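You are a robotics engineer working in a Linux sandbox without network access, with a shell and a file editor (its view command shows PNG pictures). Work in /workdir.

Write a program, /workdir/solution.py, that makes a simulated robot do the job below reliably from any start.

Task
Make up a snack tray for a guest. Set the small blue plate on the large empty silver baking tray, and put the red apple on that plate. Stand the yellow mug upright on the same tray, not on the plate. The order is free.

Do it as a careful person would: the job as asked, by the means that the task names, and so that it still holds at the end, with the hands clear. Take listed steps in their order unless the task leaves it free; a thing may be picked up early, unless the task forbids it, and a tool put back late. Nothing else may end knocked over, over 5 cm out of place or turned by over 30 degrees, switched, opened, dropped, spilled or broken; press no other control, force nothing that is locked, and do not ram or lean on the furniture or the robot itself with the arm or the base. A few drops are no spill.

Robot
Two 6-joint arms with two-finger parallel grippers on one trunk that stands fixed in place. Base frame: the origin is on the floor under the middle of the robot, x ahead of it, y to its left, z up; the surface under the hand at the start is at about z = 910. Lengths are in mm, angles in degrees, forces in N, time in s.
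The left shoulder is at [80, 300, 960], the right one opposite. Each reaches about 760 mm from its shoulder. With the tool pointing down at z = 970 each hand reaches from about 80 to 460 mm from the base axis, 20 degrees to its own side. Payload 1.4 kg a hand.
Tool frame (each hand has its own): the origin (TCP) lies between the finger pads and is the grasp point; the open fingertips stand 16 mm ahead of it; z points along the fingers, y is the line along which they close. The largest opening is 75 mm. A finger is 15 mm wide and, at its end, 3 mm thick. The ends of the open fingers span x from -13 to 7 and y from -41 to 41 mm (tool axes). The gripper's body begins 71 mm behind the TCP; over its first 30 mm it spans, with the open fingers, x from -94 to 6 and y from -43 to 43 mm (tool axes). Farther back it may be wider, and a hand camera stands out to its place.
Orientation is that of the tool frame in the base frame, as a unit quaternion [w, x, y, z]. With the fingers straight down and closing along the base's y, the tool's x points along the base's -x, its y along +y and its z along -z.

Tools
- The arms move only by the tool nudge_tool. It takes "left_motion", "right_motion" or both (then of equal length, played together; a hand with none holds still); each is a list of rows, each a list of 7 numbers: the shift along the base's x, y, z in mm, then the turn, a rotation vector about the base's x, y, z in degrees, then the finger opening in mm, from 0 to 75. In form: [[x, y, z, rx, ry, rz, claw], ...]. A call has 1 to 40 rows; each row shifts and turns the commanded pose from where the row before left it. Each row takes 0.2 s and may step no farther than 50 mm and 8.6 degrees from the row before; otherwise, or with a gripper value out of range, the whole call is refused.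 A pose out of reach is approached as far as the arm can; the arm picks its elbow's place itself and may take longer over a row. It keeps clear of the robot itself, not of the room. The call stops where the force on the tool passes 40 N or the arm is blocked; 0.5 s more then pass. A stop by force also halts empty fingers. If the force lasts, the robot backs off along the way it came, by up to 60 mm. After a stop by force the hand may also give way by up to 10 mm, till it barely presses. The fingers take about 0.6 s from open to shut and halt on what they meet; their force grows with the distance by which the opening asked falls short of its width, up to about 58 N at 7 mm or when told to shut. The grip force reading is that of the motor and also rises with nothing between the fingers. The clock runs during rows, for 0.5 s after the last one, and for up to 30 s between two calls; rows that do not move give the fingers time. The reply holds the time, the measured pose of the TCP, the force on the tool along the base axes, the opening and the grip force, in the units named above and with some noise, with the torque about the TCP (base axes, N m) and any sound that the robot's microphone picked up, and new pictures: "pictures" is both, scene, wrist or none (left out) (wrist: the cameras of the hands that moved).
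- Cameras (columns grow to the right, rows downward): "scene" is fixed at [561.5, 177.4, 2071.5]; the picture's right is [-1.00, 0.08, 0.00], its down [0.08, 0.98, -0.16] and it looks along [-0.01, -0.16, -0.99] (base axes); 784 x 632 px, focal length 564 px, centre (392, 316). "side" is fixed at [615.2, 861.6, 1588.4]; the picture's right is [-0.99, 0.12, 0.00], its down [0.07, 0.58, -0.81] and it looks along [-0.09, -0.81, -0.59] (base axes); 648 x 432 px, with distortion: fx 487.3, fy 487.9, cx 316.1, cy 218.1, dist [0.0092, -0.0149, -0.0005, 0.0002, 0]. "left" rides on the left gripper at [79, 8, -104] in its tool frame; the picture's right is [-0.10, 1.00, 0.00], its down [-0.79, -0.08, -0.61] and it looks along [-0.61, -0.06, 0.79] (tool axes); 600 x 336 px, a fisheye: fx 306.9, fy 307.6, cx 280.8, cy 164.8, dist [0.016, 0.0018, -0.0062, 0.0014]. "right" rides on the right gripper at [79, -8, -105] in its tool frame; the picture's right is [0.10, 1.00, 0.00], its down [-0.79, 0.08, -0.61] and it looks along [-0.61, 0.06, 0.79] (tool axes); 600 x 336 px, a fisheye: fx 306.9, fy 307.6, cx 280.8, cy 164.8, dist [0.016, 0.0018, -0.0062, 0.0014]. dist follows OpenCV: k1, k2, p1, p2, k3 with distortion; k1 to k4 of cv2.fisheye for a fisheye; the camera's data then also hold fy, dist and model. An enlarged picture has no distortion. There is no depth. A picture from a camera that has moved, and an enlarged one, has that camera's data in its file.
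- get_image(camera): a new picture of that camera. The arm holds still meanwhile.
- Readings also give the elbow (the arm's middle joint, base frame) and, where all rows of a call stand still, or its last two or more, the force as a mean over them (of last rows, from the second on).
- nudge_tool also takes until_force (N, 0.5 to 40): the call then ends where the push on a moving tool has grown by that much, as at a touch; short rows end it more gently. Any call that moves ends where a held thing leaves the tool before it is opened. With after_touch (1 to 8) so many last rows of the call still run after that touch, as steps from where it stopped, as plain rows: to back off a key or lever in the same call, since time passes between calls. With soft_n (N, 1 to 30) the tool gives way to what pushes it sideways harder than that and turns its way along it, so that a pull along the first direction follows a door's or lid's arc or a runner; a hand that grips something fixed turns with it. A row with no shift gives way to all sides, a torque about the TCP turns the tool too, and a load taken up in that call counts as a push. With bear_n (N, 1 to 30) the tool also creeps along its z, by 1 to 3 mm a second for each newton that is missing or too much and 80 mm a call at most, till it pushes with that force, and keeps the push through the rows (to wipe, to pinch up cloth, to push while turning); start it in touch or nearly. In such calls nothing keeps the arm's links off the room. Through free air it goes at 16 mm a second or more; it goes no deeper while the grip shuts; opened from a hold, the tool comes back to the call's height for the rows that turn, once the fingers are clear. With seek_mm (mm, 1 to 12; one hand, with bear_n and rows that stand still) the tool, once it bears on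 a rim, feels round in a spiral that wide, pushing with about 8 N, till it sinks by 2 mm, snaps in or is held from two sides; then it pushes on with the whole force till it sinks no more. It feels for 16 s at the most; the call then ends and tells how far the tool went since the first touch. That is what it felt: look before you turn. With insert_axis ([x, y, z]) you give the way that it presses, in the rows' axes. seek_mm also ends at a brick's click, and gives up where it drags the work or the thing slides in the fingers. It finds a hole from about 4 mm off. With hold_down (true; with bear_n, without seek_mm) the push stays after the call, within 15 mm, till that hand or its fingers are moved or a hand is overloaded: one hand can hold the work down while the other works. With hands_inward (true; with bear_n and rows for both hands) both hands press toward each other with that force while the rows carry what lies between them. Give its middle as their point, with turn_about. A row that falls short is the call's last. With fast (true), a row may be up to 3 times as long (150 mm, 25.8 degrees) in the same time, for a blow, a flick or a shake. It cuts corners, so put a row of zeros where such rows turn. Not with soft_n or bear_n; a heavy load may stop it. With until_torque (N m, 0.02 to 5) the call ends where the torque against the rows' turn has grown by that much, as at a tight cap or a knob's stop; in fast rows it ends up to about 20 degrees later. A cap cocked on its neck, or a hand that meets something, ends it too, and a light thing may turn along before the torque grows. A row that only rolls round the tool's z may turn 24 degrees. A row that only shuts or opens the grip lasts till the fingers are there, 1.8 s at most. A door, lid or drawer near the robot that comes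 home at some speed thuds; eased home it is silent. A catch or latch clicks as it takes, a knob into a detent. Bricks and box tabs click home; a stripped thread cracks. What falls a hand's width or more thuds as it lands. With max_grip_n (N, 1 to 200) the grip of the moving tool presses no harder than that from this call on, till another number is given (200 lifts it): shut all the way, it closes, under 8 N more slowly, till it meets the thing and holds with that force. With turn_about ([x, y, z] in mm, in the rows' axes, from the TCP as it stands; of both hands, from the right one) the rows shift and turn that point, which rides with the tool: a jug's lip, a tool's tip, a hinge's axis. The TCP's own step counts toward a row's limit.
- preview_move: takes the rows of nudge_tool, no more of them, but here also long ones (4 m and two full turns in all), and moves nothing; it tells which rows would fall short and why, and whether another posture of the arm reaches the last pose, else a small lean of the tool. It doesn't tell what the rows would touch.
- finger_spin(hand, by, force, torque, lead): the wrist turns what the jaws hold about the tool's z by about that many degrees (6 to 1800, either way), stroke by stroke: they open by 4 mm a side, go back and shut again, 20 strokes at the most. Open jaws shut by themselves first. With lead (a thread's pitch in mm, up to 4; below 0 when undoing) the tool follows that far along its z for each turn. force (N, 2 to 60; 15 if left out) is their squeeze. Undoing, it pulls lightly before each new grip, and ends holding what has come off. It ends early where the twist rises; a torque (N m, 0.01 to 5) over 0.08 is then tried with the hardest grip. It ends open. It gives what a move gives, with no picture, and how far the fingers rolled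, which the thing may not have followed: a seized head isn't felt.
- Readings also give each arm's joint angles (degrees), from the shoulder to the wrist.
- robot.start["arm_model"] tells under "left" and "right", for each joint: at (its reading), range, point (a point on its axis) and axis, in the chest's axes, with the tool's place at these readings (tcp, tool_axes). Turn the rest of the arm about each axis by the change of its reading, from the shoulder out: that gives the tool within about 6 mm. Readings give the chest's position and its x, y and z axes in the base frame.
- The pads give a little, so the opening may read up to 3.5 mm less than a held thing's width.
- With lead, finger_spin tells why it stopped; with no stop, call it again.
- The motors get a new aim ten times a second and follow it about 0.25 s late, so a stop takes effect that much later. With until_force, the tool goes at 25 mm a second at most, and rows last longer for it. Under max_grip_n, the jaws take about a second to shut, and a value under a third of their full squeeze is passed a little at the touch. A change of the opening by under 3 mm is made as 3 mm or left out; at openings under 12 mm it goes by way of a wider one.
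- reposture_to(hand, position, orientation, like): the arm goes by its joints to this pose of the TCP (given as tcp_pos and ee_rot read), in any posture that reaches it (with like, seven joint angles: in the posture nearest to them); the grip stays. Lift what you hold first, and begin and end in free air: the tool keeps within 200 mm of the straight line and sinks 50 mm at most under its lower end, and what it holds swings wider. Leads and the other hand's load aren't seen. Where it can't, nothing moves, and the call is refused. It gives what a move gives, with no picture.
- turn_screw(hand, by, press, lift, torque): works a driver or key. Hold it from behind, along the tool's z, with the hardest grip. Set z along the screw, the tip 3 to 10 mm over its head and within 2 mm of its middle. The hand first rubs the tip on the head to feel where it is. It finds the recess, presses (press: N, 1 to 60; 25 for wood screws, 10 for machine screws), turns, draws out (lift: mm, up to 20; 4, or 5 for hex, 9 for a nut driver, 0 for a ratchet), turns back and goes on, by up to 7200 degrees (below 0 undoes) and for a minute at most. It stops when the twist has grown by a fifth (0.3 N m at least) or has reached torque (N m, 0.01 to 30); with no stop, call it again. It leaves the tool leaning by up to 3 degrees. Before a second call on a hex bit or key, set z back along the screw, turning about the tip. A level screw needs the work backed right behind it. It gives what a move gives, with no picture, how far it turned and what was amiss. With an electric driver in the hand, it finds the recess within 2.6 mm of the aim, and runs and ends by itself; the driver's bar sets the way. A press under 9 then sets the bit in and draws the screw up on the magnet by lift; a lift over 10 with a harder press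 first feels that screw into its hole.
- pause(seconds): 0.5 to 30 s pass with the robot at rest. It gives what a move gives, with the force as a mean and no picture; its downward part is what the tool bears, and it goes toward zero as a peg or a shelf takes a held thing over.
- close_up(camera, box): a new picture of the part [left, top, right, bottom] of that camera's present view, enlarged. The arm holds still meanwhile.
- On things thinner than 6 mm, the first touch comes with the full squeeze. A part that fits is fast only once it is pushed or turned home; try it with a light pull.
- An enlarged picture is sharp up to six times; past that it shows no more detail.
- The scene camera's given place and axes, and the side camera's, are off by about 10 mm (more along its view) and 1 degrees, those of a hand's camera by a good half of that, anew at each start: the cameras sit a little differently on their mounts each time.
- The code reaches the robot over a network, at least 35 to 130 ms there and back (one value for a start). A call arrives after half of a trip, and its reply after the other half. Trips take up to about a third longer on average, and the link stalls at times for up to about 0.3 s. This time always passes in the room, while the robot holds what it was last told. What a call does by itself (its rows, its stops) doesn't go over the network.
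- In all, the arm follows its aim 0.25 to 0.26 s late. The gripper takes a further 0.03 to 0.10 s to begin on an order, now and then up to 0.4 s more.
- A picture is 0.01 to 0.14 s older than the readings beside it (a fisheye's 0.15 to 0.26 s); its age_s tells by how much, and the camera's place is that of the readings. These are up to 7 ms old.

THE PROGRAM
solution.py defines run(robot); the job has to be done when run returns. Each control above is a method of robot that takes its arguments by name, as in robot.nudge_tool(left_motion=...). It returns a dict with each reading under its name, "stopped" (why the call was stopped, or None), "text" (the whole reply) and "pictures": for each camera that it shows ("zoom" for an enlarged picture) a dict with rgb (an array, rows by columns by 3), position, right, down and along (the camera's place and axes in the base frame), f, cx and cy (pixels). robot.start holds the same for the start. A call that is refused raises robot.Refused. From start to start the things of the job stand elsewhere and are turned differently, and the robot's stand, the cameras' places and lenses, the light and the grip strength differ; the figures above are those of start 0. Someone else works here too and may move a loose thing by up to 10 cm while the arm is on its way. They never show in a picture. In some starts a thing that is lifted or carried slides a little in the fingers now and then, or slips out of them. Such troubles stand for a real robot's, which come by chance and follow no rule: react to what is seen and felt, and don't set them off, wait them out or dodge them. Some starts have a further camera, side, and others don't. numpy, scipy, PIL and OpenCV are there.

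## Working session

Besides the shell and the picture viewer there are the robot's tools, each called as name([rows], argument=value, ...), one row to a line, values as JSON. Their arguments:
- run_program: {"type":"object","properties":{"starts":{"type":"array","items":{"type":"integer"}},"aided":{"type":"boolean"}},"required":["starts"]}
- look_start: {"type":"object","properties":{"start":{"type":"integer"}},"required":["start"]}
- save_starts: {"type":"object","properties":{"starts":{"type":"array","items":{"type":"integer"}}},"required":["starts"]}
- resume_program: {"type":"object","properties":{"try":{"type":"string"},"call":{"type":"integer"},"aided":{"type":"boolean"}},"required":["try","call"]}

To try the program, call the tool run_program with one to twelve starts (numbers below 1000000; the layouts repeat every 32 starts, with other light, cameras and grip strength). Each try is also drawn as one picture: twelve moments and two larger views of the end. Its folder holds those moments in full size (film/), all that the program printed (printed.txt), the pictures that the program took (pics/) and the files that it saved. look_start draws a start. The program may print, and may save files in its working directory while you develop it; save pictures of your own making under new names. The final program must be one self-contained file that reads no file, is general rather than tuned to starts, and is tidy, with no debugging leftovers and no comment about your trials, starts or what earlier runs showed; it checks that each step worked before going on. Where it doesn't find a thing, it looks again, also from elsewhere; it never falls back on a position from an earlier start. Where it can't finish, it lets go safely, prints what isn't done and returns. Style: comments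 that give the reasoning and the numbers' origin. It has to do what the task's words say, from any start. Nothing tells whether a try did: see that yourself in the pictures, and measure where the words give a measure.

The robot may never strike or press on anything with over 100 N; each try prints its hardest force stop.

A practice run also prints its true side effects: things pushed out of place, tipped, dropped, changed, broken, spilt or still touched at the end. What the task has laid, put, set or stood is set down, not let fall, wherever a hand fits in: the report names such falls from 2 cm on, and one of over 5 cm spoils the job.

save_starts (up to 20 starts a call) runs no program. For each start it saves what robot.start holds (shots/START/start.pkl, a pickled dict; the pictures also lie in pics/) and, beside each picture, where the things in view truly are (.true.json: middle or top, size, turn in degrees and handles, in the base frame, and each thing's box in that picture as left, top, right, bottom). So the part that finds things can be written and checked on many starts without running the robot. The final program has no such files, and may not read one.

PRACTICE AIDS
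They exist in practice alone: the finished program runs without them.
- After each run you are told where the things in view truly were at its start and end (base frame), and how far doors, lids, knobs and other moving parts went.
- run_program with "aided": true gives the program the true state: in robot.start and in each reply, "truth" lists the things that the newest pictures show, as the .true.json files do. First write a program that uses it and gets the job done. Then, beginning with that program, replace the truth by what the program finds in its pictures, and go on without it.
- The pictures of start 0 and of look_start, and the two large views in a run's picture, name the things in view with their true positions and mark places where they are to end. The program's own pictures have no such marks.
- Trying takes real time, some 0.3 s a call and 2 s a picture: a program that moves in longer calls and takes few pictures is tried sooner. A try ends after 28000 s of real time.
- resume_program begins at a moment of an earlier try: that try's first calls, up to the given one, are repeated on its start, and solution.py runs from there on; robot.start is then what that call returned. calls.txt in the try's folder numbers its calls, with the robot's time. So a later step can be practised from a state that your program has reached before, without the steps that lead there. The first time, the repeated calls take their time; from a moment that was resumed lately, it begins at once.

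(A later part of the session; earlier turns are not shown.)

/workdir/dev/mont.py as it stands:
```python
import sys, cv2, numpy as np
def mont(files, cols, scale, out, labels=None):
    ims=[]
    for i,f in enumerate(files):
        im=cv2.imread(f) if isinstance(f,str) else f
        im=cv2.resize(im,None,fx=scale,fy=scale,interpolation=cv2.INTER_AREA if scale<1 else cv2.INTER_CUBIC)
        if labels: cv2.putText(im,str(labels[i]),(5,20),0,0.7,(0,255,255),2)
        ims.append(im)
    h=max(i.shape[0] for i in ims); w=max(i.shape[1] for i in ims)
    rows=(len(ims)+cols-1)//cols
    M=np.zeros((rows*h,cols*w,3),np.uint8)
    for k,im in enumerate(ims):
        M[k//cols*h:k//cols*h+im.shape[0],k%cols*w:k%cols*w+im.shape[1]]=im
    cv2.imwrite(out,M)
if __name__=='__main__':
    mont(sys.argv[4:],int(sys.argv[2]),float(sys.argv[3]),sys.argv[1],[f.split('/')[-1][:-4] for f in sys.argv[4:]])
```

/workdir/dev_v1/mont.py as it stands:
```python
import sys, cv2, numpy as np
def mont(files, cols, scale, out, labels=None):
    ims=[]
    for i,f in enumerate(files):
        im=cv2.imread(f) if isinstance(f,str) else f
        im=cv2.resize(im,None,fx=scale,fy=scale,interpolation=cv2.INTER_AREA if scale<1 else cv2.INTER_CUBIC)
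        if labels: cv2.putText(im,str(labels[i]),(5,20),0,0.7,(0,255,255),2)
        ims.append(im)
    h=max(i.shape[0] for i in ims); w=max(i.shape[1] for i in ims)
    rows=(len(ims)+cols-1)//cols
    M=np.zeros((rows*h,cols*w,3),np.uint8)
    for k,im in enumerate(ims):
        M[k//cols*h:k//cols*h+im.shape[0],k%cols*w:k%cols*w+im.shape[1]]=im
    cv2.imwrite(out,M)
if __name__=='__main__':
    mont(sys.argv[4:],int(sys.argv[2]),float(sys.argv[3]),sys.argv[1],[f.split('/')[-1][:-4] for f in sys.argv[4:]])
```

```bash
cd /workdir; echo ==14; grep -E "SURVEY|CHANGED|SIDE|TROUBLE|PLAN|LOWER|down" runs/009_start14/log.txt | cut -c1-220; python3 dev/mont.py view/a.png 3 0.9 runs/009_start1/v0[1-6]_plate* runs/009_start6/v0[1-9]_plate* 
```

```text
==14
12 v0 SURVEY tray [676.3   4.1 910. ] 10 m1.00 | plate [ 532.3 -426.4  924. ] m1.00 | mug [554.6 281.2 910. ] m0.95 h-170 | apple [623.5 391.1 910. ] m1.00 clutter 130
12 PLAN right plate mug_first False cost 0.0 2.38 tilt 60.0 yaw -15 y [ 0.5 -0.1  0.9]
23 PLAN right plate mug_first False cost 0.0 2.59 tilt 60.0 yaw -15 y [ 0.5 -0.1  0.9]
55   LOWER to [637.4  -0.5 929.6] tilt 59.0 yaw 27
60      down [947.0, 940.7, 935.7, 932.6, 931.6, 930.8]
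69 v10 SURVEY tray [676.3   4.1 910. ] 10 m0.99 | plate [696.9  30.8 914. ] m0.94 | mug [554.5 281.3 910. ] m0.96 h-170 | apple [623.4 391.2 910. ] m1.00 clutter 131
69 PLAN left apple mug_first False cost 0.47 1.39 tilt 52.0 yaw -11 y [0.2 1.  0. ]
80 v11 CHANGED tray [676.3   4.1 910. ] 10 m0.99 | plate [696.9  30.8 914. ] m0.94 | mug [554.5 281.3 910. ] m0.96 h-170 | apple [638.  409.7 910. ] m1.00
82 TROUBLE the apple is not where it was
87 v13 SURVEY tray [676.3   4.1 910. ] 10 m0.99 | plate [697.   30.7 914. ] m0.94 | mug [554.5 281.2 910. ] m0.95 h-170 | apple [671.8 457.2 910. ] m1.00 clutter 128
87 PLAN left apple mug_first False cost 0.44 1.36 tilt 52.0 yaw 14 y [-0.2  1.   0. ]
100 PLAN left apple mug_first False cost 0.46 2.41 tilt 52.0 yaw 14 y [-0.2  1.   0. ]
137 v24 CHANGED tray [676.3   4.1 910. ] 10 m0.99 | plate [697.   30.4 914. ] m0.76 | mug [554.5 281.2 910. ] m0.95 h-170 | apple [671.8 457.2 910. ] m1.00
165   LOWER to [691.6  41.9 947.9] tilt 59.0 yaw -17
171      down [974.9, 963.8, 958.7, 955.0, 955.0, 954.4]
179 v36 SURVEY tray [676.3   4.1 910. ] 10 m0.99 | plate [698.1  30.5 914. ] m0.97 | mug [554.5 281.2 910. ] m0.94 h-170 | apple [690.5  40.  919. ] m1.00 clutter 128
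179 PLAN left mug mug_first False cost 0.36 1.13 tilt 38.0 yaw -2 y [0. 1. 0.]
188 PLAN left mug mug_first False cost 0.36 1.09 tilt 38.0 yaw -3 y [0.1 1.  0. ]
214 v44 CHANGED tray [676.3   4.1 910. ] 10 m0.99 | plate [698.   30.5 914. ] m0.98 | mug [554.5 281.2 910. ] m0.94 h-170 | apple [690.5  40.  919. ] m1.00
220   LOWER to [534.   12.5 974.1] tilt 37.0 yaw -42
226      down [992.1, 991.4, 990.4, 990.6, 990.3]
234 SIDE VIEW
268 v46 SURVEY tray [676.3   4.1 910. ] 10 m0.99 | plate [698.3  30.5 914. ] m1.00 | apple [690.5  40.  919. ] m1.00 clutter 146
```

View /workdir/view/a.png

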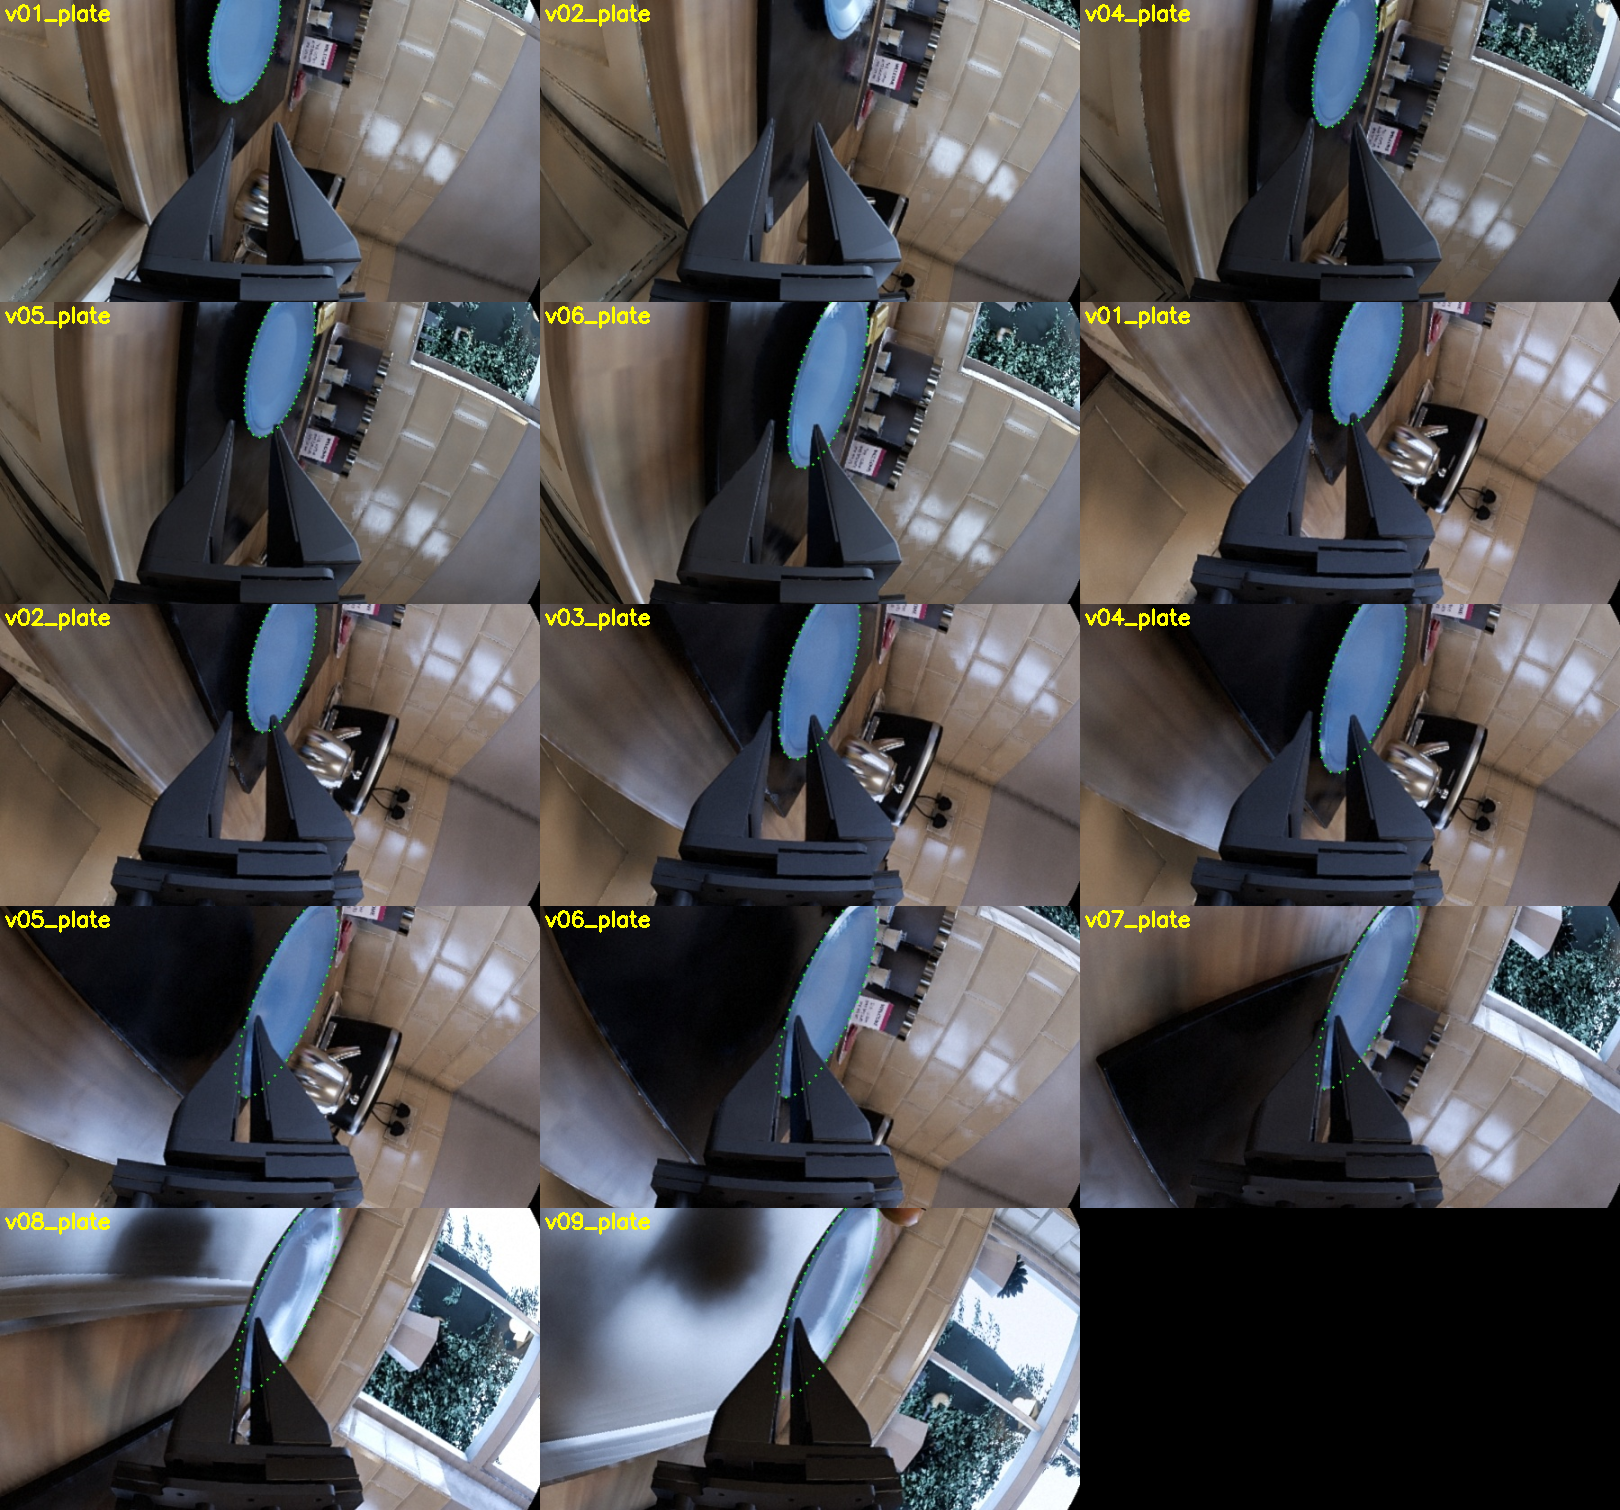

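```bash
cd /workdir; sed -n '/^100 PLAN/,$p' runs/009_start14/log.txt | grep -v -E "^[0-9]+ +(grip|cal)" | cut -c1-190 | sed -n '8,70p'; grep -n -E " (6[0-9]|7[0-5])\.[0-9] s" runs/009_start2/calls.txt | tr '\n' ';'; ls runs/009_start14/pics | tail -28 | grep png | tr '\n' ' '
```

```text
122    move 10 to [636.5 361.8 983.3] tilt 52.0 err [-1.6 -1.  -4.1] zmax 983.0
123  v19 locate apple [637.5 359.7 944. ] d [ 0.7 -0.3 -0.5] up [-0.5  3.2] m0.94 v0.70 tool [2.4 0.7 5. ] w64.6 T[632. 361. 977.] tilt3 yaw-41
127    move 13 to [ 652.   254.9 1031.6] tilt 55.0 err [-0.5  1.5  3.5] zmax 1032.0
128  v20 locate apple [655.8 252.2 999.7] d [ 0.1 -1.4 -0.1] up [-2.3  6.1] m0.92 v0.70 tool [ 2.6 -0.7  5.1] w64.6 T[ 650.  255. 1033.] tilt7 yaw-46
131    move 9 to [ 669.3  150.7 1031.5] tilt 57.0 err [-1.  -1.1  0.4] zmax 1032.0
132  v21 locate apple [672.2 143.7 997.9] d [-0.5  0.8  0.3] up [-3.4  9.5] m1.00 v0.70 tool [2.5 0.  4.4] w64.6 T[ 667.  148. 1030.] tilt10 yaw-52
132  v22 locate plate [753.9  -5.  894.5] d [ 47.6 -35.  -15.4] up [ 5.5 -0.2] m0.98 v0.47 tool [  65.5 -127.5  159.2] w64.6 T[704.  28. 924.] tilt0 yaw6
132    offset [ 9.3 -0.7 -4.1] DISAGREES
132    bearings [ 9.3 -0.7 -4.1]
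136    move 11 to [699.6  82.7 978.9] tilt 62.0 err [0.9 0.4 0.4] zmax 1025.0
137  v23 locate apple [712.5  71.2 949.7] d [ 5.8 -1.6  2.5] up [-7.1 16.8] m0.95 v0.72 tool [-2.2 -1.9  8.5] w64.6 T[698.  81. 978.] tilt19 yaw-51
137 v24 CHANGED tray [676.3   4.1 910. ] 10 m0.99 | plate [697.   30.4 914. ] m0.76 | mug [554.5 281.2 910. ] m0.95 h-170 | apple [671.8 457.2 910. ] m1.00
137  v25 locate plate [780.5 -38.  899.6] d [ 74.2 -67.6 -10.3] up [ 1.9 -3.1] m0.66 v1.00 tool [ 37.7 -93.  123.3] w64.6 T[704.  28. 924.] tilt0 yaw6
137    offset [ 9.3 -0.7 -4.1] DISAGREES
137    bearings [ 9.3 -0.7 -4.1]
142    move 13 to [704.2  -7.8 989.3] tilt 67.0 err [-0.4 -0.3 -1.1] zmax 989.0
143  v26 locate apple [725.7 -11.2 959.9] d [ 3.6 -0.3  0.5] up [-24.5  -7.5] m0.66 v0.72 tool [-3.   0.4 11.2] w64.6 T[704.  -9. 986.] tilt27 yaw-93
143  v27 locate plate [711.4   8.1 905. ] d [-69.1  46.1  -4.9] up [-1.3  0.1] m0.94 v0.38 tool [ 63.3 -10.9  22.9] w64.6 T[704.  28. 924.] tilt0 yaw6
143    bearings [ 9.3 -0.7 -4.1]
146  v28 locate apple [738.8 -56.8 957.1] d [ 10.5 -44.4   2.4] up [-25.   -7.7] m0.77 v0.73 tool [-30.1 -21.6  40.7] w64.6 T[706. -10. 980.] tilt27 yaw-93
146  v29 locate plate [774.5 -69.1 892.7] d [ -6.  -31.2 -17.2] up [ 2.4 -5.6] m0.58 v0.77 tool [ 23.  -27.3 112.3] w64.6 T[704.  28. 924.] tilt0 yaw6
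146    bearings [ 9.3 -0.7 -4.1]
151  v30 locate apple [760.8 -31.2 950.8] d [ 5.9 -3.7  0.6] up [-21.9 -13.5] m0.78 v0.74 tool [-33.7 -21.7  46.7] w64.6 T[711.  10. 974.] tilt27 yaw-79
151  v31 locate plate [706.8  28.7 910.6] d [-73.7  66.7   0.7] up [0.4 0.8] m0.95 v0.47 tool [50.8 -7.1  8.9] w64.6 T[704.  28. 924.] tilt0 yaw6
151    offset [ 9.3 -0.7 -4.1] DISAGREES
151    bearings [ 9.3 -0.7 -4.1]
155    move 10 to [642.6  55.2 978.8] tilt 53.0 err [ 2.  -3.5 -4. ] zmax 979.0
156  v32 locate apple [647.4  51.1 940.8] d [-53.4  22.7  -2.3] up [-0.1 -0. ] m0.81 v0.71 tool [ 1.2 -0.9  5.1] w64.6 T[641.  47. 972.] tilt1 yaw-52
156  v33 locate plate [707.5  31.3 908.7] d [ 0.7  2.6 -1.3] up [0.9 1. ] m0.86 v0.71 tool [ -0.5 -18.2  80.7] w64.6 T[704.  28. 924.] tilt0 yaw6
156    offset [10.   1.9 -5.3] 
156    bearings [10.   1.9 -5.3]
160  v34 locate apple [694.4  39.3 951.9] d [ 5.2 -2.1  2. ] up [-3.5 12.4] m0.94 v0.72 tool [-3.1 -2.5  8.8] w64.6 T[681.  46. 980.] tilt13 yaw-57
160  v35 locate plate [709.6  27.9 909.5] d [ 2.1 -3.4  0.9] up [ 0.6 -0.2] m0.88 v0.54 tool [33.8 -6.1 55.5] w64.6 T[704.  28. 924.] tilt0 yaw6
160    offset [12.1 -1.5 -4.5] 
160    bearings [12.1 -1.5 -4.5]
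165    settle [691.6  41.9 969.9] err [0.4 1.2 6. ] [-0.2 -0.6  0. ] sag [-0.1 -0.7 -0.5 -1.1  0.  -0.1]
165   LOWER to [691.6  41.9 947.9] tilt 59.0 yaw -17
171      down [974.9, 963.8, 958.7, 955.0, 955.0, 954.4]
179    move 20 to [ 222.6  393.9 1064.5] tilt 34.0 err [ 1.  -0.5  2.1] zmax 1085.0
179 v36 SURVEY tray [676.3   4.1 910. ] 10 m0.99 | plate [698.1  30.5 914. ] m0.97 | mug [554.5 281.2 910. ] m0.94 h-170 | apple [690.5  40.  919. ] m1.00 clutter 128
179 PLAN left mug mug_first False cost 0.36 1.13 tilt 38.0 yaw -2 y [0. 1. 0.]
185    move 12 to [ 535.4  242.9 1081. ] tilt 37.0 err [ 1.1  3.3 -3.3] zmax 1111.0
188  v37 locate mug [558. 275. 906.] d [-8.6 -4.7  0.5] up [0.5 0.8] m1.00 v0.56 tool [ 59.8  31.1 112.7] w41.4 T[559.9 276.2 956. ] tilt0 yaw-173
188    offset [ 3.5 -6.2 -4. ] 
188 PLAN left mug mug_first False cost 0.36 1.09 tilt 38.0 yaw -3 y [0.1 1.  0. ]
191    settle [ 527.9  240.6 1062.3] err [-0.4 -0.1 -3.8] [ 0.   0.6 -0.2] sag [ 0.1 -0.5  0.3 -0.3 -0.1 -0.1]
191  v38 locate mug [560.4 274.2 905.6] d [ 2.4 -0.8 -0.4] up [0.7 0.9] m0.88 v0.79 tool [ 38.7  37.6 104.4] w41.4 T[559.9 276.2 956. ] tilt0 yaw-173
194  v39 locate mug [562.9 276.7 905.4] d [ 2.4  2.6 -0.2] up [0.4 0.5] m0.86 v0.76 tool [30.2 40.6 70. ] w41.4 T[559.9 276.2 956. ] tilt0 yaw-173
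194    offset [ 8.4 -4.5 -4.6] 
204  v40 locate mug [565.4 277.3 934.3] d [0.9 0.3 2.4] up [ 1.  -0.6] m0.82 v0.62 tool [15.5 37.4 27.4] w8.7 T[560.8 273.5 983. ] tilt2 yaw-172
207    move 10 to [ 542.7  128.4 1026.8] tilt 39.0 err [-1.9  0.3  3. ] zmax 1027.0
208  v41 locate mug [564.2 158.9 952. ] d [ 3.4 -0.9 -0.4] up [-0.3  0.5] m0.84 v0.62 tool [13.3 38.4 29.6] w8.7 T[ 556.5  159.6 1001. ] tilt2 yaw166
208  v42 locate plate [730.   -3.8 889.2] d [ 23.6 -29.8 -20.2] up [-0.7  3. ] m0.83 v0.46 tool [-98.3 -37.1 239.1] w8.7 T[704.  28. 924.] tilt0 yaw6
208    offset [ 8.4 -4.5 -4.6] DISAGREES
208    bearings [ 8.4 -4.5 -4.6]
213    move 10 to [ 531.    12.2 1031.1] tilt 38.0 err [ 0.9 -0.6 -0.2] zmax 1031.0
214  v43 locate mug [565.1  29.1 954.1] d [-0.3 -2.7  0.4] up [0.2 2. ] m0.85 v0.63 tool [12.7 37.9 29.7] w8.7 T[ 559.4   34.2 1002. ] tilt3 yaw143
214 v44 CHANGED tray [676.3   4.1 910. ] 10 m0.99 | plate [698.   30.5 914. ] m0.98 | mug [554.5 281.2 910. ] m0.94 h-170 | apple [690.5  40.  919. ] m1.00
214  v45 locate plate [716.   23.7 897.8] d [  9.6  -2.3 -11.5] up [-1.   1.8] m0.74 v0.48 tool [-19.3 145.5 160.8] w8.7 T[704.  28. 924.] tilt0 yaw6
214    offset [ 18.   -6.8 -16.2] 
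214    bearings [ 18.   -6.8 -16.2]
220   LOWER to [534.   12.5 974.1] tilt 37.0 yaw -42
226      down [992.1, 991.4, 990.4, 990.6, 990.3]
42:42 61.2 s nudge_tool;43:43 62.0 s nudge_tool;44:44 62.9 s nudge_tool;45:45 63.7 s nudge_tool;46:46 64.5 s nudge_tool;47:47 65.4 s nudge_tool;48:48 66.2 s nudge_tool;49:49 67.0 s nudge_tool;50:50 68.3 s nudge_tool;51:51 69.7 s nudge_tool;52:52 71.5 s nudge_tool;53:53 75.4 s nudge_tool;54:54 75.5 s get_image;179_scene.png 180_side.png 182_scene.png 183_left.png 185_scene.png 186_left.png 188_scene.png 189_left.png 192_scene.png 193_right.png 195_scene.png 196_right.png 198_scene.png 199_right.png 
```

View /workdir/runs/009_start14/v46_scene.jpg

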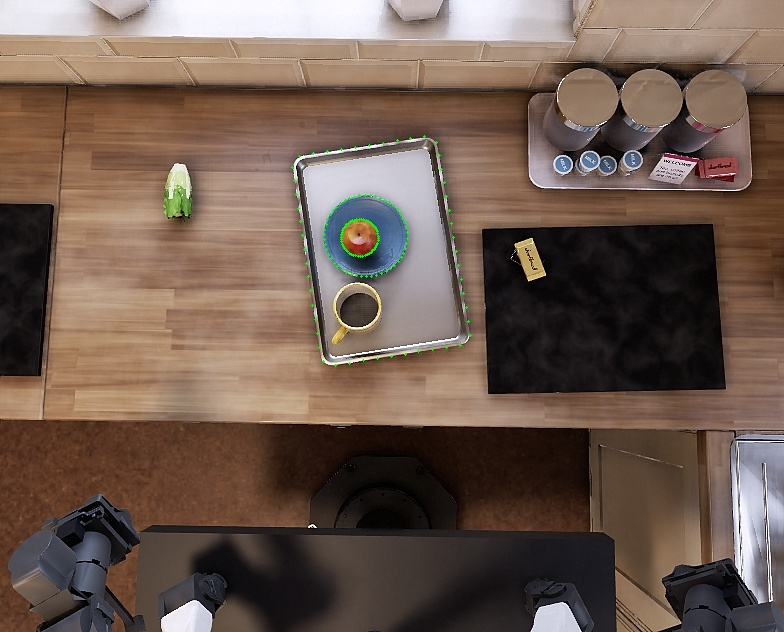

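```bash
cd /workdir; ls; ls dev runs | head -80; wc -l dev/*.py solution.py
```

```text
__pycache__
dev
dev_v1
pics
runs
shots
solution.py
start0
view
dev:
build.sh
col.py
lib.py
manh.py
mont.py
p0_const.py
p1_geom.py
p2_arm.py
p3_motion.py
p4_vision.py
p5_hand.py
p6_plan.py
p7_job.py
summ.py
t_cal.py
t_kin.py
t_lag.py
t_plan.py
t_scene.py
tips.py
tips2.py
x_base.py
x_dev.py
x_log.py

runs:
003_start0
004_start2
004_start4
004_start8
005_start0
006_start0
007_start1
007_start2
007_start3
007_start4
007_start5
007_start6
007_start7
007_start8
008_start6
009_start1
009_start14
009_start16
009_start2
009_start21
009_start4
009_start6
009_start9
    18 dev/col.py
    10 dev/lib.py
    30 dev/manh.py
    16 dev/mont.py
    24 dev/p0_const.py
   122 dev/p1_geom.py
    85 dev/p2_arm.py
   129 dev/p3_motion.py
   259 dev/p4_vision.py
    74 dev/p5_hand.py
   292 dev/p6_plan.py
   341 dev/p7_job.py
    10 dev/summ.py
    15 dev/t_cal.py
    13 dev/t_kin.py
    11 dev/t_lag.py
    32 dev/t_plan.py
    20 dev/t_scene.py
    31 dev/tips.py
    46 dev/tips2.py
    36 dev/x_base.py
    77 dev/x_dev.py
    32 dev/x_log.py
  1403 solution.py
  3126 total
```

```bash
cd /workdir; cat dev/p0_const.py dev/p1_geom.py dev/p2_arm.py dev/p3_motion.py
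```

```text
"""Makes up a snack tray: the blue plate on the baking tray, the apple on the plate, the mug beside it.

The scene camera gives the layout, to within a few centimetres. Each grasp is then steered by the hand's own
camera, which measures the thing against the fingers, so that the errors of the arm's readings drop out. Things
are carried low and in short stretches, with a look after each, and are set down by feel. After every attempt
the arm leaves the view and a new survey decides what is still to do; the same loop takes up a thing that was
moved or has slipped. Lengths are in mm and angles in degrees, in the base frame unless stated.
"""
import cv2
import numpy as np
from scipy import ndimage, optimize
from scipy.spatial.transform import Rotation

TOP = 910.0                                     # height of the worktop, from the robot's description
AREA = ((200.0, -750.0), (1000.0, 750.0))       # the part of it that the two arms can reach, with a margin
OPEN = 75.0                                     # the fingers' largest opening

# Measured sizes of the things.
TRAY_SIZE = (390.0, 270.0, 18.0)
TRAY_CORNER = 22.0      # radius of the tray's corners
TRAY_WALL = 16.0        # from its outer edge to its flat floor
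TRAY_FLOOR = 4.0        # height of that floor over the worktop
PLATE_FLOOR = 5.0       # height of the plate's flat middle over its foot
BOARD = 14.0            # thickness of the dark stone board

UP = np.array([0.0, 0.0, 1.0])


def unit(v):
    return v / np.linalg.norm(v, axis=-1, keepdims=True)


def turn(vector_deg):
    """Rotation matrix of a rotation vector in degrees."""
    return Rotation.from_rotvec(vector_deg, degrees=True).as_matrix()


def turn_between(a, b):
    """Rotation vector (degrees, base axes) that takes orientation a to b."""
    return Rotation.from_matrix(b @ a.T).as_rotvec(degrees=True)


def heading(degrees):
    """Level unit vector(s) at this angle from the base's x."""
    a = np.radians(degrees)
    return np.stack([np.cos(a), np.sin(a), np.zeros_like(a)], axis=-1)


def bearing(v):
    return np.degrees(np.arctan2(v[1], v[0]))


def wrap(degrees):
    return (degrees + 180.0) % 360.0 - 180.0


def tool_axes(yaw, tilt, roll):
    """Tool orientation: fingers tilted from straight down toward `yaw`, then rolled about themselves."""
    down = np.diag([-1.0, 1.0, -1.0])
    return (turn(np.multiply.outer(yaw, UP)) @ turn(np.multiply.outer(tilt, [0, -1, 0])) @ down
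            @ turn(np.multiply.outer(roll, UP)))


def combinations(*values):
    """Every combination of the given values, as flat arrays."""
    return [g.ravel() for g in np.meshgrid(*values, indexing="ij")]


def between(a, b, t):
    """The pose a fraction t of the way from pose a to pose b."""
    return a[0] + t * (b[0] - a[0]), turn(t * turn_between(a[1], b[1])) @ a[1]


def apart(a, b):
    """Level distance between points."""
    return np.linalg.norm((a - b)[..., :2], axis=-1)


class View:
    """A picture with its camera model; points are in the base frame."""

    def __init__(self, picture):
        self.rgb = np.ascontiguousarray(picture["rgb"])
        self.height, self.width = self.rgb.shape[:2]
        self.position = np.array(picture["position"], float)
        self.axes = np.column_stack([picture[k] for k in ("right", "down", "along")]).astype(float)
        self.f = np.array([picture["f"], picture.get("fy", picture["f"])], float)
        self.centre = np.array([picture["cx"], picture["cy"]], float)
        self.model = picture.get("model")
        self.dist = np.array(picture.get("dist", np.zeros(5)), float)
        self.hidden = np.zeros((self.height, self.width), np.uint8)    # where the robot's own hand is
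        # Ratios of the colour channels hardly change with shade; the 8 keeps the grain of dark parts quiet.
        logs = np.log(cv2.GaussianBlur(self.rgb.astype(np.float32), (0, 0), 0.8) + 8)
        self.light = logs.mean(axis=2)
        self.red = logs[..., 0] - logs[..., 1]
        self.warm = logs[..., 1] - logs[..., 2]

    def _fisheye(self, angle):
        a2 = angle * angle
        k = self.dist
        return angle * (1 + a2 * (k[0] + a2 * (k[1] + a2 * (k[2] + a2 * k[3]))))

    def _radial(self, r2):
        return 1 + r2 * (self.dist[0] + r2 * self.dist[1])

    def project(self, points):
        c = (np.asarray(points, float) - self.position) @ self.axes
        if self.model == "fisheye":
            r = np.maximum(np.hypot(c[..., 0], c[..., 1]), 1e-9)
            xy = c[..., :2] * (self._fisheye(np.arctan2(r, c[..., 2])) / r)[..., None]
        else:
            xy = c[..., :2] / np.maximum(c[..., 2:], 1e-6)
            xy = xy * self._radial(np.minimum((xy * xy).sum(-1), 2.0))[..., None]
        return xy * self.f + self.centre

    def rays(self, pixels):
        xy = (np.asarray(pixels, float) - self.centre) / self.f
        r = np.maximum(np.linalg.norm(xy, axis=-1), 1e-9)
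        if self.model == "fisheye":
            angle = r.copy()
            for _ in range(4):
                angle = angle + r - self._fisheye(angle)
            c = np.concatenate([xy * (np.sin(angle) / r)[..., None], np.cos(angle)[..., None]], -1)
        else:
            xy = xy / self._radial(r * r)[..., None]
            c = unit(np.concatenate([xy, np.ones_like(r)[..., None]], -1))
        return c @ self.axes.T

    def on_level(self, pixels, z):
        """Where the rays through these pixels meet the level plane at height z."""
        d = self.rays(pixels)
        return self.position + d * ((z - self.position[2]) / np.minimum(d[..., 2:], -1e-3))

    def shows(self, pixels):
        """Which pixel positions lie within the picture and are not behind the hand."""
        u, v = np.round(pixels[..., 0]).astype(int), np.round(pixels[..., 1]).astype(int)
        within = (u >= 2) & (v >= 2) & (u < self.width - 2) & (v < self.height - 2)
        return within & (self.hidden[np.where(within, v, 0), np.where(within, u, 0)] == 0)

    def pixels_per_mm(self, point):
        return self.f[0] / np.linalg.norm(point - self.position)


def sample(image, pixels):
    """Bilinear values of an image at pixel positions of any shape."""
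    return ndimage.map_coordinates(image, [pixels[..., 1], pixels[..., 0]], order=1, mode="nearest")


class Trouble(Exception):
    """A step did not work; the job goes on with a fresh look."""


class Linkage:
    """Closed-form kinematics of one arm, with the lengths taken from robot.start["arm_model"].

    Angles: swing about the upright, shoulder, elbow, wrist pitch, wrist yaw (0 in the arm's plane), roll.
    """

    def __init__(self, model, chest):
        swing, shoulder, _, elbow, pitch, yaw, _ = np.array(model["point"]) + chest
        axes = np.array(model["tool_axes"])
        tcp = np.array(model["tcp"]) + chest
        self.foot = np.array([swing[0], swing[1], shoulder[2]])
        self.shoulder_out = np.linalg.norm((shoulder - swing)[:2])
        self.upper = np.linalg.norm(elbow - shoulder)
        self.fore = np.linalg.norm(pitch - elbow)
        # The wrist's middle is where the yaw axis passes the pitch joint most closely.
        yaw_axis = unit(np.array(model["axis"][5]))
        wrist = yaw + yaw_axis * ((pitch - yaw) @ yaw_axis)
        self.drop = np.linalg.norm(wrist - pitch)
        self.tcp_from_wrist = axes @ (tcp - wrist) * [1, 0, 1]
        bend = np.degrees(np.arccos(unit(elbow - shoulder) @ unit(pitch - elbow)))
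        self.straight = model["at"][3] - bend
        ranges = np.array(model["range"], float)[[0, 1, 3, 4, 5, 6]]
        ranges[0] = [-140, 140]               # what the swing has both ways, whichever way its reading counts
        ranges[2, 0] = self.straight + 6      # the elbow must not pass through straight and fold downward
        ranges[4] -= 90
        self.low, self.high = ranges.T

    def solve(self, p, R):
        """Joint angles of tool poses (any number), and their room: degrees to the nearest joint's end.

        Near full stretch the elbow turns far for a millimetre, so there 2 mm of reach count as a degree.
        """
        wrist = p - R @ self.tcp_from_wrist - self.foot
        swing = np.arctan2(wrist[..., 1], wrist[..., 0])
        out = heading(np.degrees(swing))
        left = np.cross(UP, out)
        x, z = R[..., 0], R[..., 2]
        yaw = np.arcsin(np.clip((z * left).sum(-1), -1, 1))
        pitch = np.arctan2((z * out).sum(-1), z[..., 2]) % (2 * np.pi)
        r = np.hypot(wrist[..., 0], wrist[..., 1]) - self.drop * np.sin(pitch) - self.shoulder_out
        h = wrist[..., 2] - self.drop * np.cos(pitch)
        d = np.hypot(r, h)
        a, b = self.upper, self.fore
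        shoulder = np.arctan2(r, h) - np.arccos(np.clip((a * a + d * d - b * b) / (2 * a * d), -1, 1))
        bend = np.arccos(np.clip((d * d - a * a - b * b) / (2 * a * b), -1, 1))
        elbow = bend + np.radians(self.straight)
        x0 = np.cross(left, np.sin(pitch)[..., None] * out + np.cos(pitch)[..., None] * UP)
        roll = np.arctan2((x * np.cross(z, x0)).sum(-1), (x * x0).sum(-1))
        q = np.degrees(np.stack(np.broadcast_arrays(swing, shoulder, elbow, pitch - shoulder - elbow, yaw, roll), -1))
        return q, np.minimum(np.minimum(q - self.low, self.high - q).min(-1), (a + b - 2 - d) / 2)

    def joints(self, q):
        """Places of the elbow, the pitch joint and the wrist's middle."""
        out = heading(q[..., 0])

        def link(degrees):
            a = np.radians(degrees)[..., None]
            return np.sin(a) * out + np.cos(a) * UP

        elbow = self.foot + self.shoulder_out * out + self.upper * link(q[..., 1])
        pitch = elbow + self.fore * link(q[..., 1] + q[..., 2] - self.straight)
        return elbow, pitch, pitch + self.drop * link(q[..., 1:4].sum(-1))

    def pose(self, q):
        """Tool pose of one set of joint angles."""
        q = np.asarray(q, float)
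        R = tool_axes(q[0], 180 - q[1:4].sum(), 0) @ turn([-q[4], 0, 0]) @ turn([0, 0, q[5]])
        return self.joints(q)[2] + R @ self.tcp_from_wrist, R

    def nearest(self, p, R):
        """This pose, or the nearest within reach at the same height: drawn toward the shoulder and tilted outward."""
        if self.solve(p, R)[1] >= 1:
            return p, R
        out = heading(bearing(p - self.foot))
        draw, tilt = combinations(np.arange(0, 121, 2.0), np.arange(0, 41, 2.0))
        ps, Rs = p - draw[:, None] * out, turn(tilt[:, None] * np.cross(out, UP)) @ R
        # Tilting swings the camera down, and a load with it, so it counts for more than drawing back.
        best = np.argmin(draw + 6 * tilt + 200 * np.maximum(1 - self.solve(ps, Rs)[1], 0))
        return ps[best], Rs[best]


def eased(count):
    """Fractions of a move, one a row, that start and end gently."""
    t = np.arange(1, count + 1) / count
    return t if count < 4 else 0.4 * t + 0.6 * (1 - np.cos(np.pi * t)) / 2


def length_in_rows(a, b, step):
    """Rows that a move between two poses takes at `step` mm a row; the eased middle is 1.35 times the mean."""
    degrees = min(8.0, step / 4 + 2)
    return 1.35 * max(np.linalg.norm(b[0] - a[0]) / step, np.linalg.norm(turn_between(a[1], b[1])) / degrees)


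def line(a, b, step):
    """Poses along the straight way from pose a to pose b."""
    count = int(np.ceil(length_in_rows(a, b, step) - 1e-3))
    return [between(a, b, t) for t in eased(count)] if count > 0 else []


class Arm:
    """One arm: its readings, its moves and its camera.

    The joints are soft, so each lags its command by a friction angle against its last motion and by the sag under
    a load. Moves name the poses that the readings should show; both lags are added to the commands.
    """

    # Half the play between a joint's rest coming from one side and from the other, in degrees, taken on the low side.
    FRICTION = np.array([0.15, 0.5, 0.3, 0.25, 0.3, 0.25])

    def __init__(self, robot, side):
        self.robot, self.side = robot, side
        self.linkage = Linkage(robot.start["arm_model"][side], np.array(robot.start["chest position"]))
        self._read(robot.start)
        self.aim = self.pose
        self.play, self.sag = np.zeros(6), np.zeros(6)
        self.opening = OPEN
        self.sign = 1 if side == "left" else -1
        self.mount = None
        self.offset = np.zeros(3)       # where this hand sees a thing, less where the scene camera sees it

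    @property
    def pose(self):
        return self.p, self.R

    def _read(self, reply):
        self.reply = reply
        w, x, y, z = reply[self.side + "_ee_rot"]
        self.p = np.array(reply[self.side + "_tcp_pos"], float)
        self.R = Rotation.from_quat([x, y, z, w]).as_matrix()
        self.q = self.linkage.solve(self.p, self.R)[0]
        self.width = reply[self.side + "_gripper_width"]

    def _play(self, aims, wait=0, **options):
        """Sends commanded poses as rows (50 mm and 8.6 degrees at most, 40 a call), then `wait` still rows."""
        rows, last = [], self.aim
        for aim in aims:
            step = np.concatenate([aim[0] - last[0], turn_between(last[1], aim[1])])
            parts = int(max(np.linalg.norm(step[:3]) / 49.0, np.linalg.norm(step[3:]) / 8.5)) + 1
            rows += [[*(step / parts).tolist(), float(self.opening)]] * parts
            last = aim
        rows += [[0.0] * 6 + [float(self.opening)]] * wait
        for first in range(0, len(rows), 40):
            try:
                self._read(self.robot.nudge_tool(**{self.side + "_motion": rows[first:first + 40]}, **options))
            except self.robot.Refused as refusal:
                raise Trouble(f"a move of the {self.side} arm was refused: {refusal}")
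            if self.reply["stopped"] or "out of reach" in self.reply["text"]:
                # After a stop the robot commands the measured pose.
                self.aim, self.play, self.sag = self.pose, np.zeros(6), np.zeros(6)
                raise Trouble(f"the {self.side} arm stopped: {self.reply['stopped'] or 'out of reach'}")
        self.aim = last

    def follow(self, poses, learn=True):
        """Moves through poses; with learn, what is left of the lag afterwards counts as sag from then on."""
        aims, last = [], self.q
        for pose in poses:
            q = self.linkage.solve(*self.linkage.nearest(*pose))[0]
            self.play = np.clip(self.play + (q - last) / 0.1, -1, 1)
            aimed = np.clip(q + self.sag + self.FRICTION * self.play, self.linkage.low, self.linkage.high)
            aims.append(self.linkage.pose(aimed))
            last = q
        self._play(aims)
        if learn:
            lag = self.linkage.solve(*self.aim)[0] - self.q
            self.sag = np.clip(lag - self.FRICTION * self.play, -7, 7)

    def settle(self, p, R, within=1.5, step=20.0, tries=3):
        """Goes straight to a pose and corrects until the readings agree with it."""
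        p, R = self.linkage.nearest(p, R)
        for _ in range(tries):
            if np.linalg.norm(self.p - p) < within and np.linalg.norm(turn_between(self.R, R)) < within:
                break
            self.follow(line(self.pose, (p, R), step))

    def relax(self):
        """Commands the present pose, so that the arm neither bears a load nor presses on anything."""
        self.play, self.sag = np.zeros(6), np.zeros(6)
        self._play(line(self.aim, self.pose, 8.0))

    def grip(self, opening, **options):
        self.opening = opening
        self._play([], wait=2, **options)

    def by_joints(self, a, b, step):
        """Poses from a to b with all joints turning evenly, so that every one is within reach."""
        qa, qb = self.linkage.solve(*a)[0], self.linkage.solve(*b)[0]
        coarse = [self.linkage.pose(qa + t * (qb - qa)) for t in np.linspace(0, 1, 5)]
        count = int(sum(length_in_rows(u, v, step) for u, v in zip(coarse, coarse[1:]))) + 1
        return [self.linkage.pose(qa + t * (qb - qa)) for t in eased(count)]

    def picture(self):
        # The still row lets the arm come to rest: a fisheye's picture is up to 0.26 s older than the readings.
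        self._play([], wait=1, pictures="wrist")
        return View(self.reply["pictures"][self.side])

    def calibrate(self, views):
        """Finds where the hand's camera sits; views: pictures of the open hand, the last one from here."""
        view = views[-1]
        shift, contrast = mount_error(view, np.mean([v.light for v in views], axis=0), self.p, self.R, self.width)
        self.mount = (self.R.T @ (view.position - self.p) + shift, self.R.T @ view.axes)
        return contrast

    def look(self):
        """A picture of the hand's camera, placed by the calibrated mount, with the hand masked out."""
        view = self.picture()
        view.position, view.axes = self.p + self.R @ self.mount[0], self.R @ self.mount[1]
        hide_hand(view, self.p, self.R, self.width)
        return view
```

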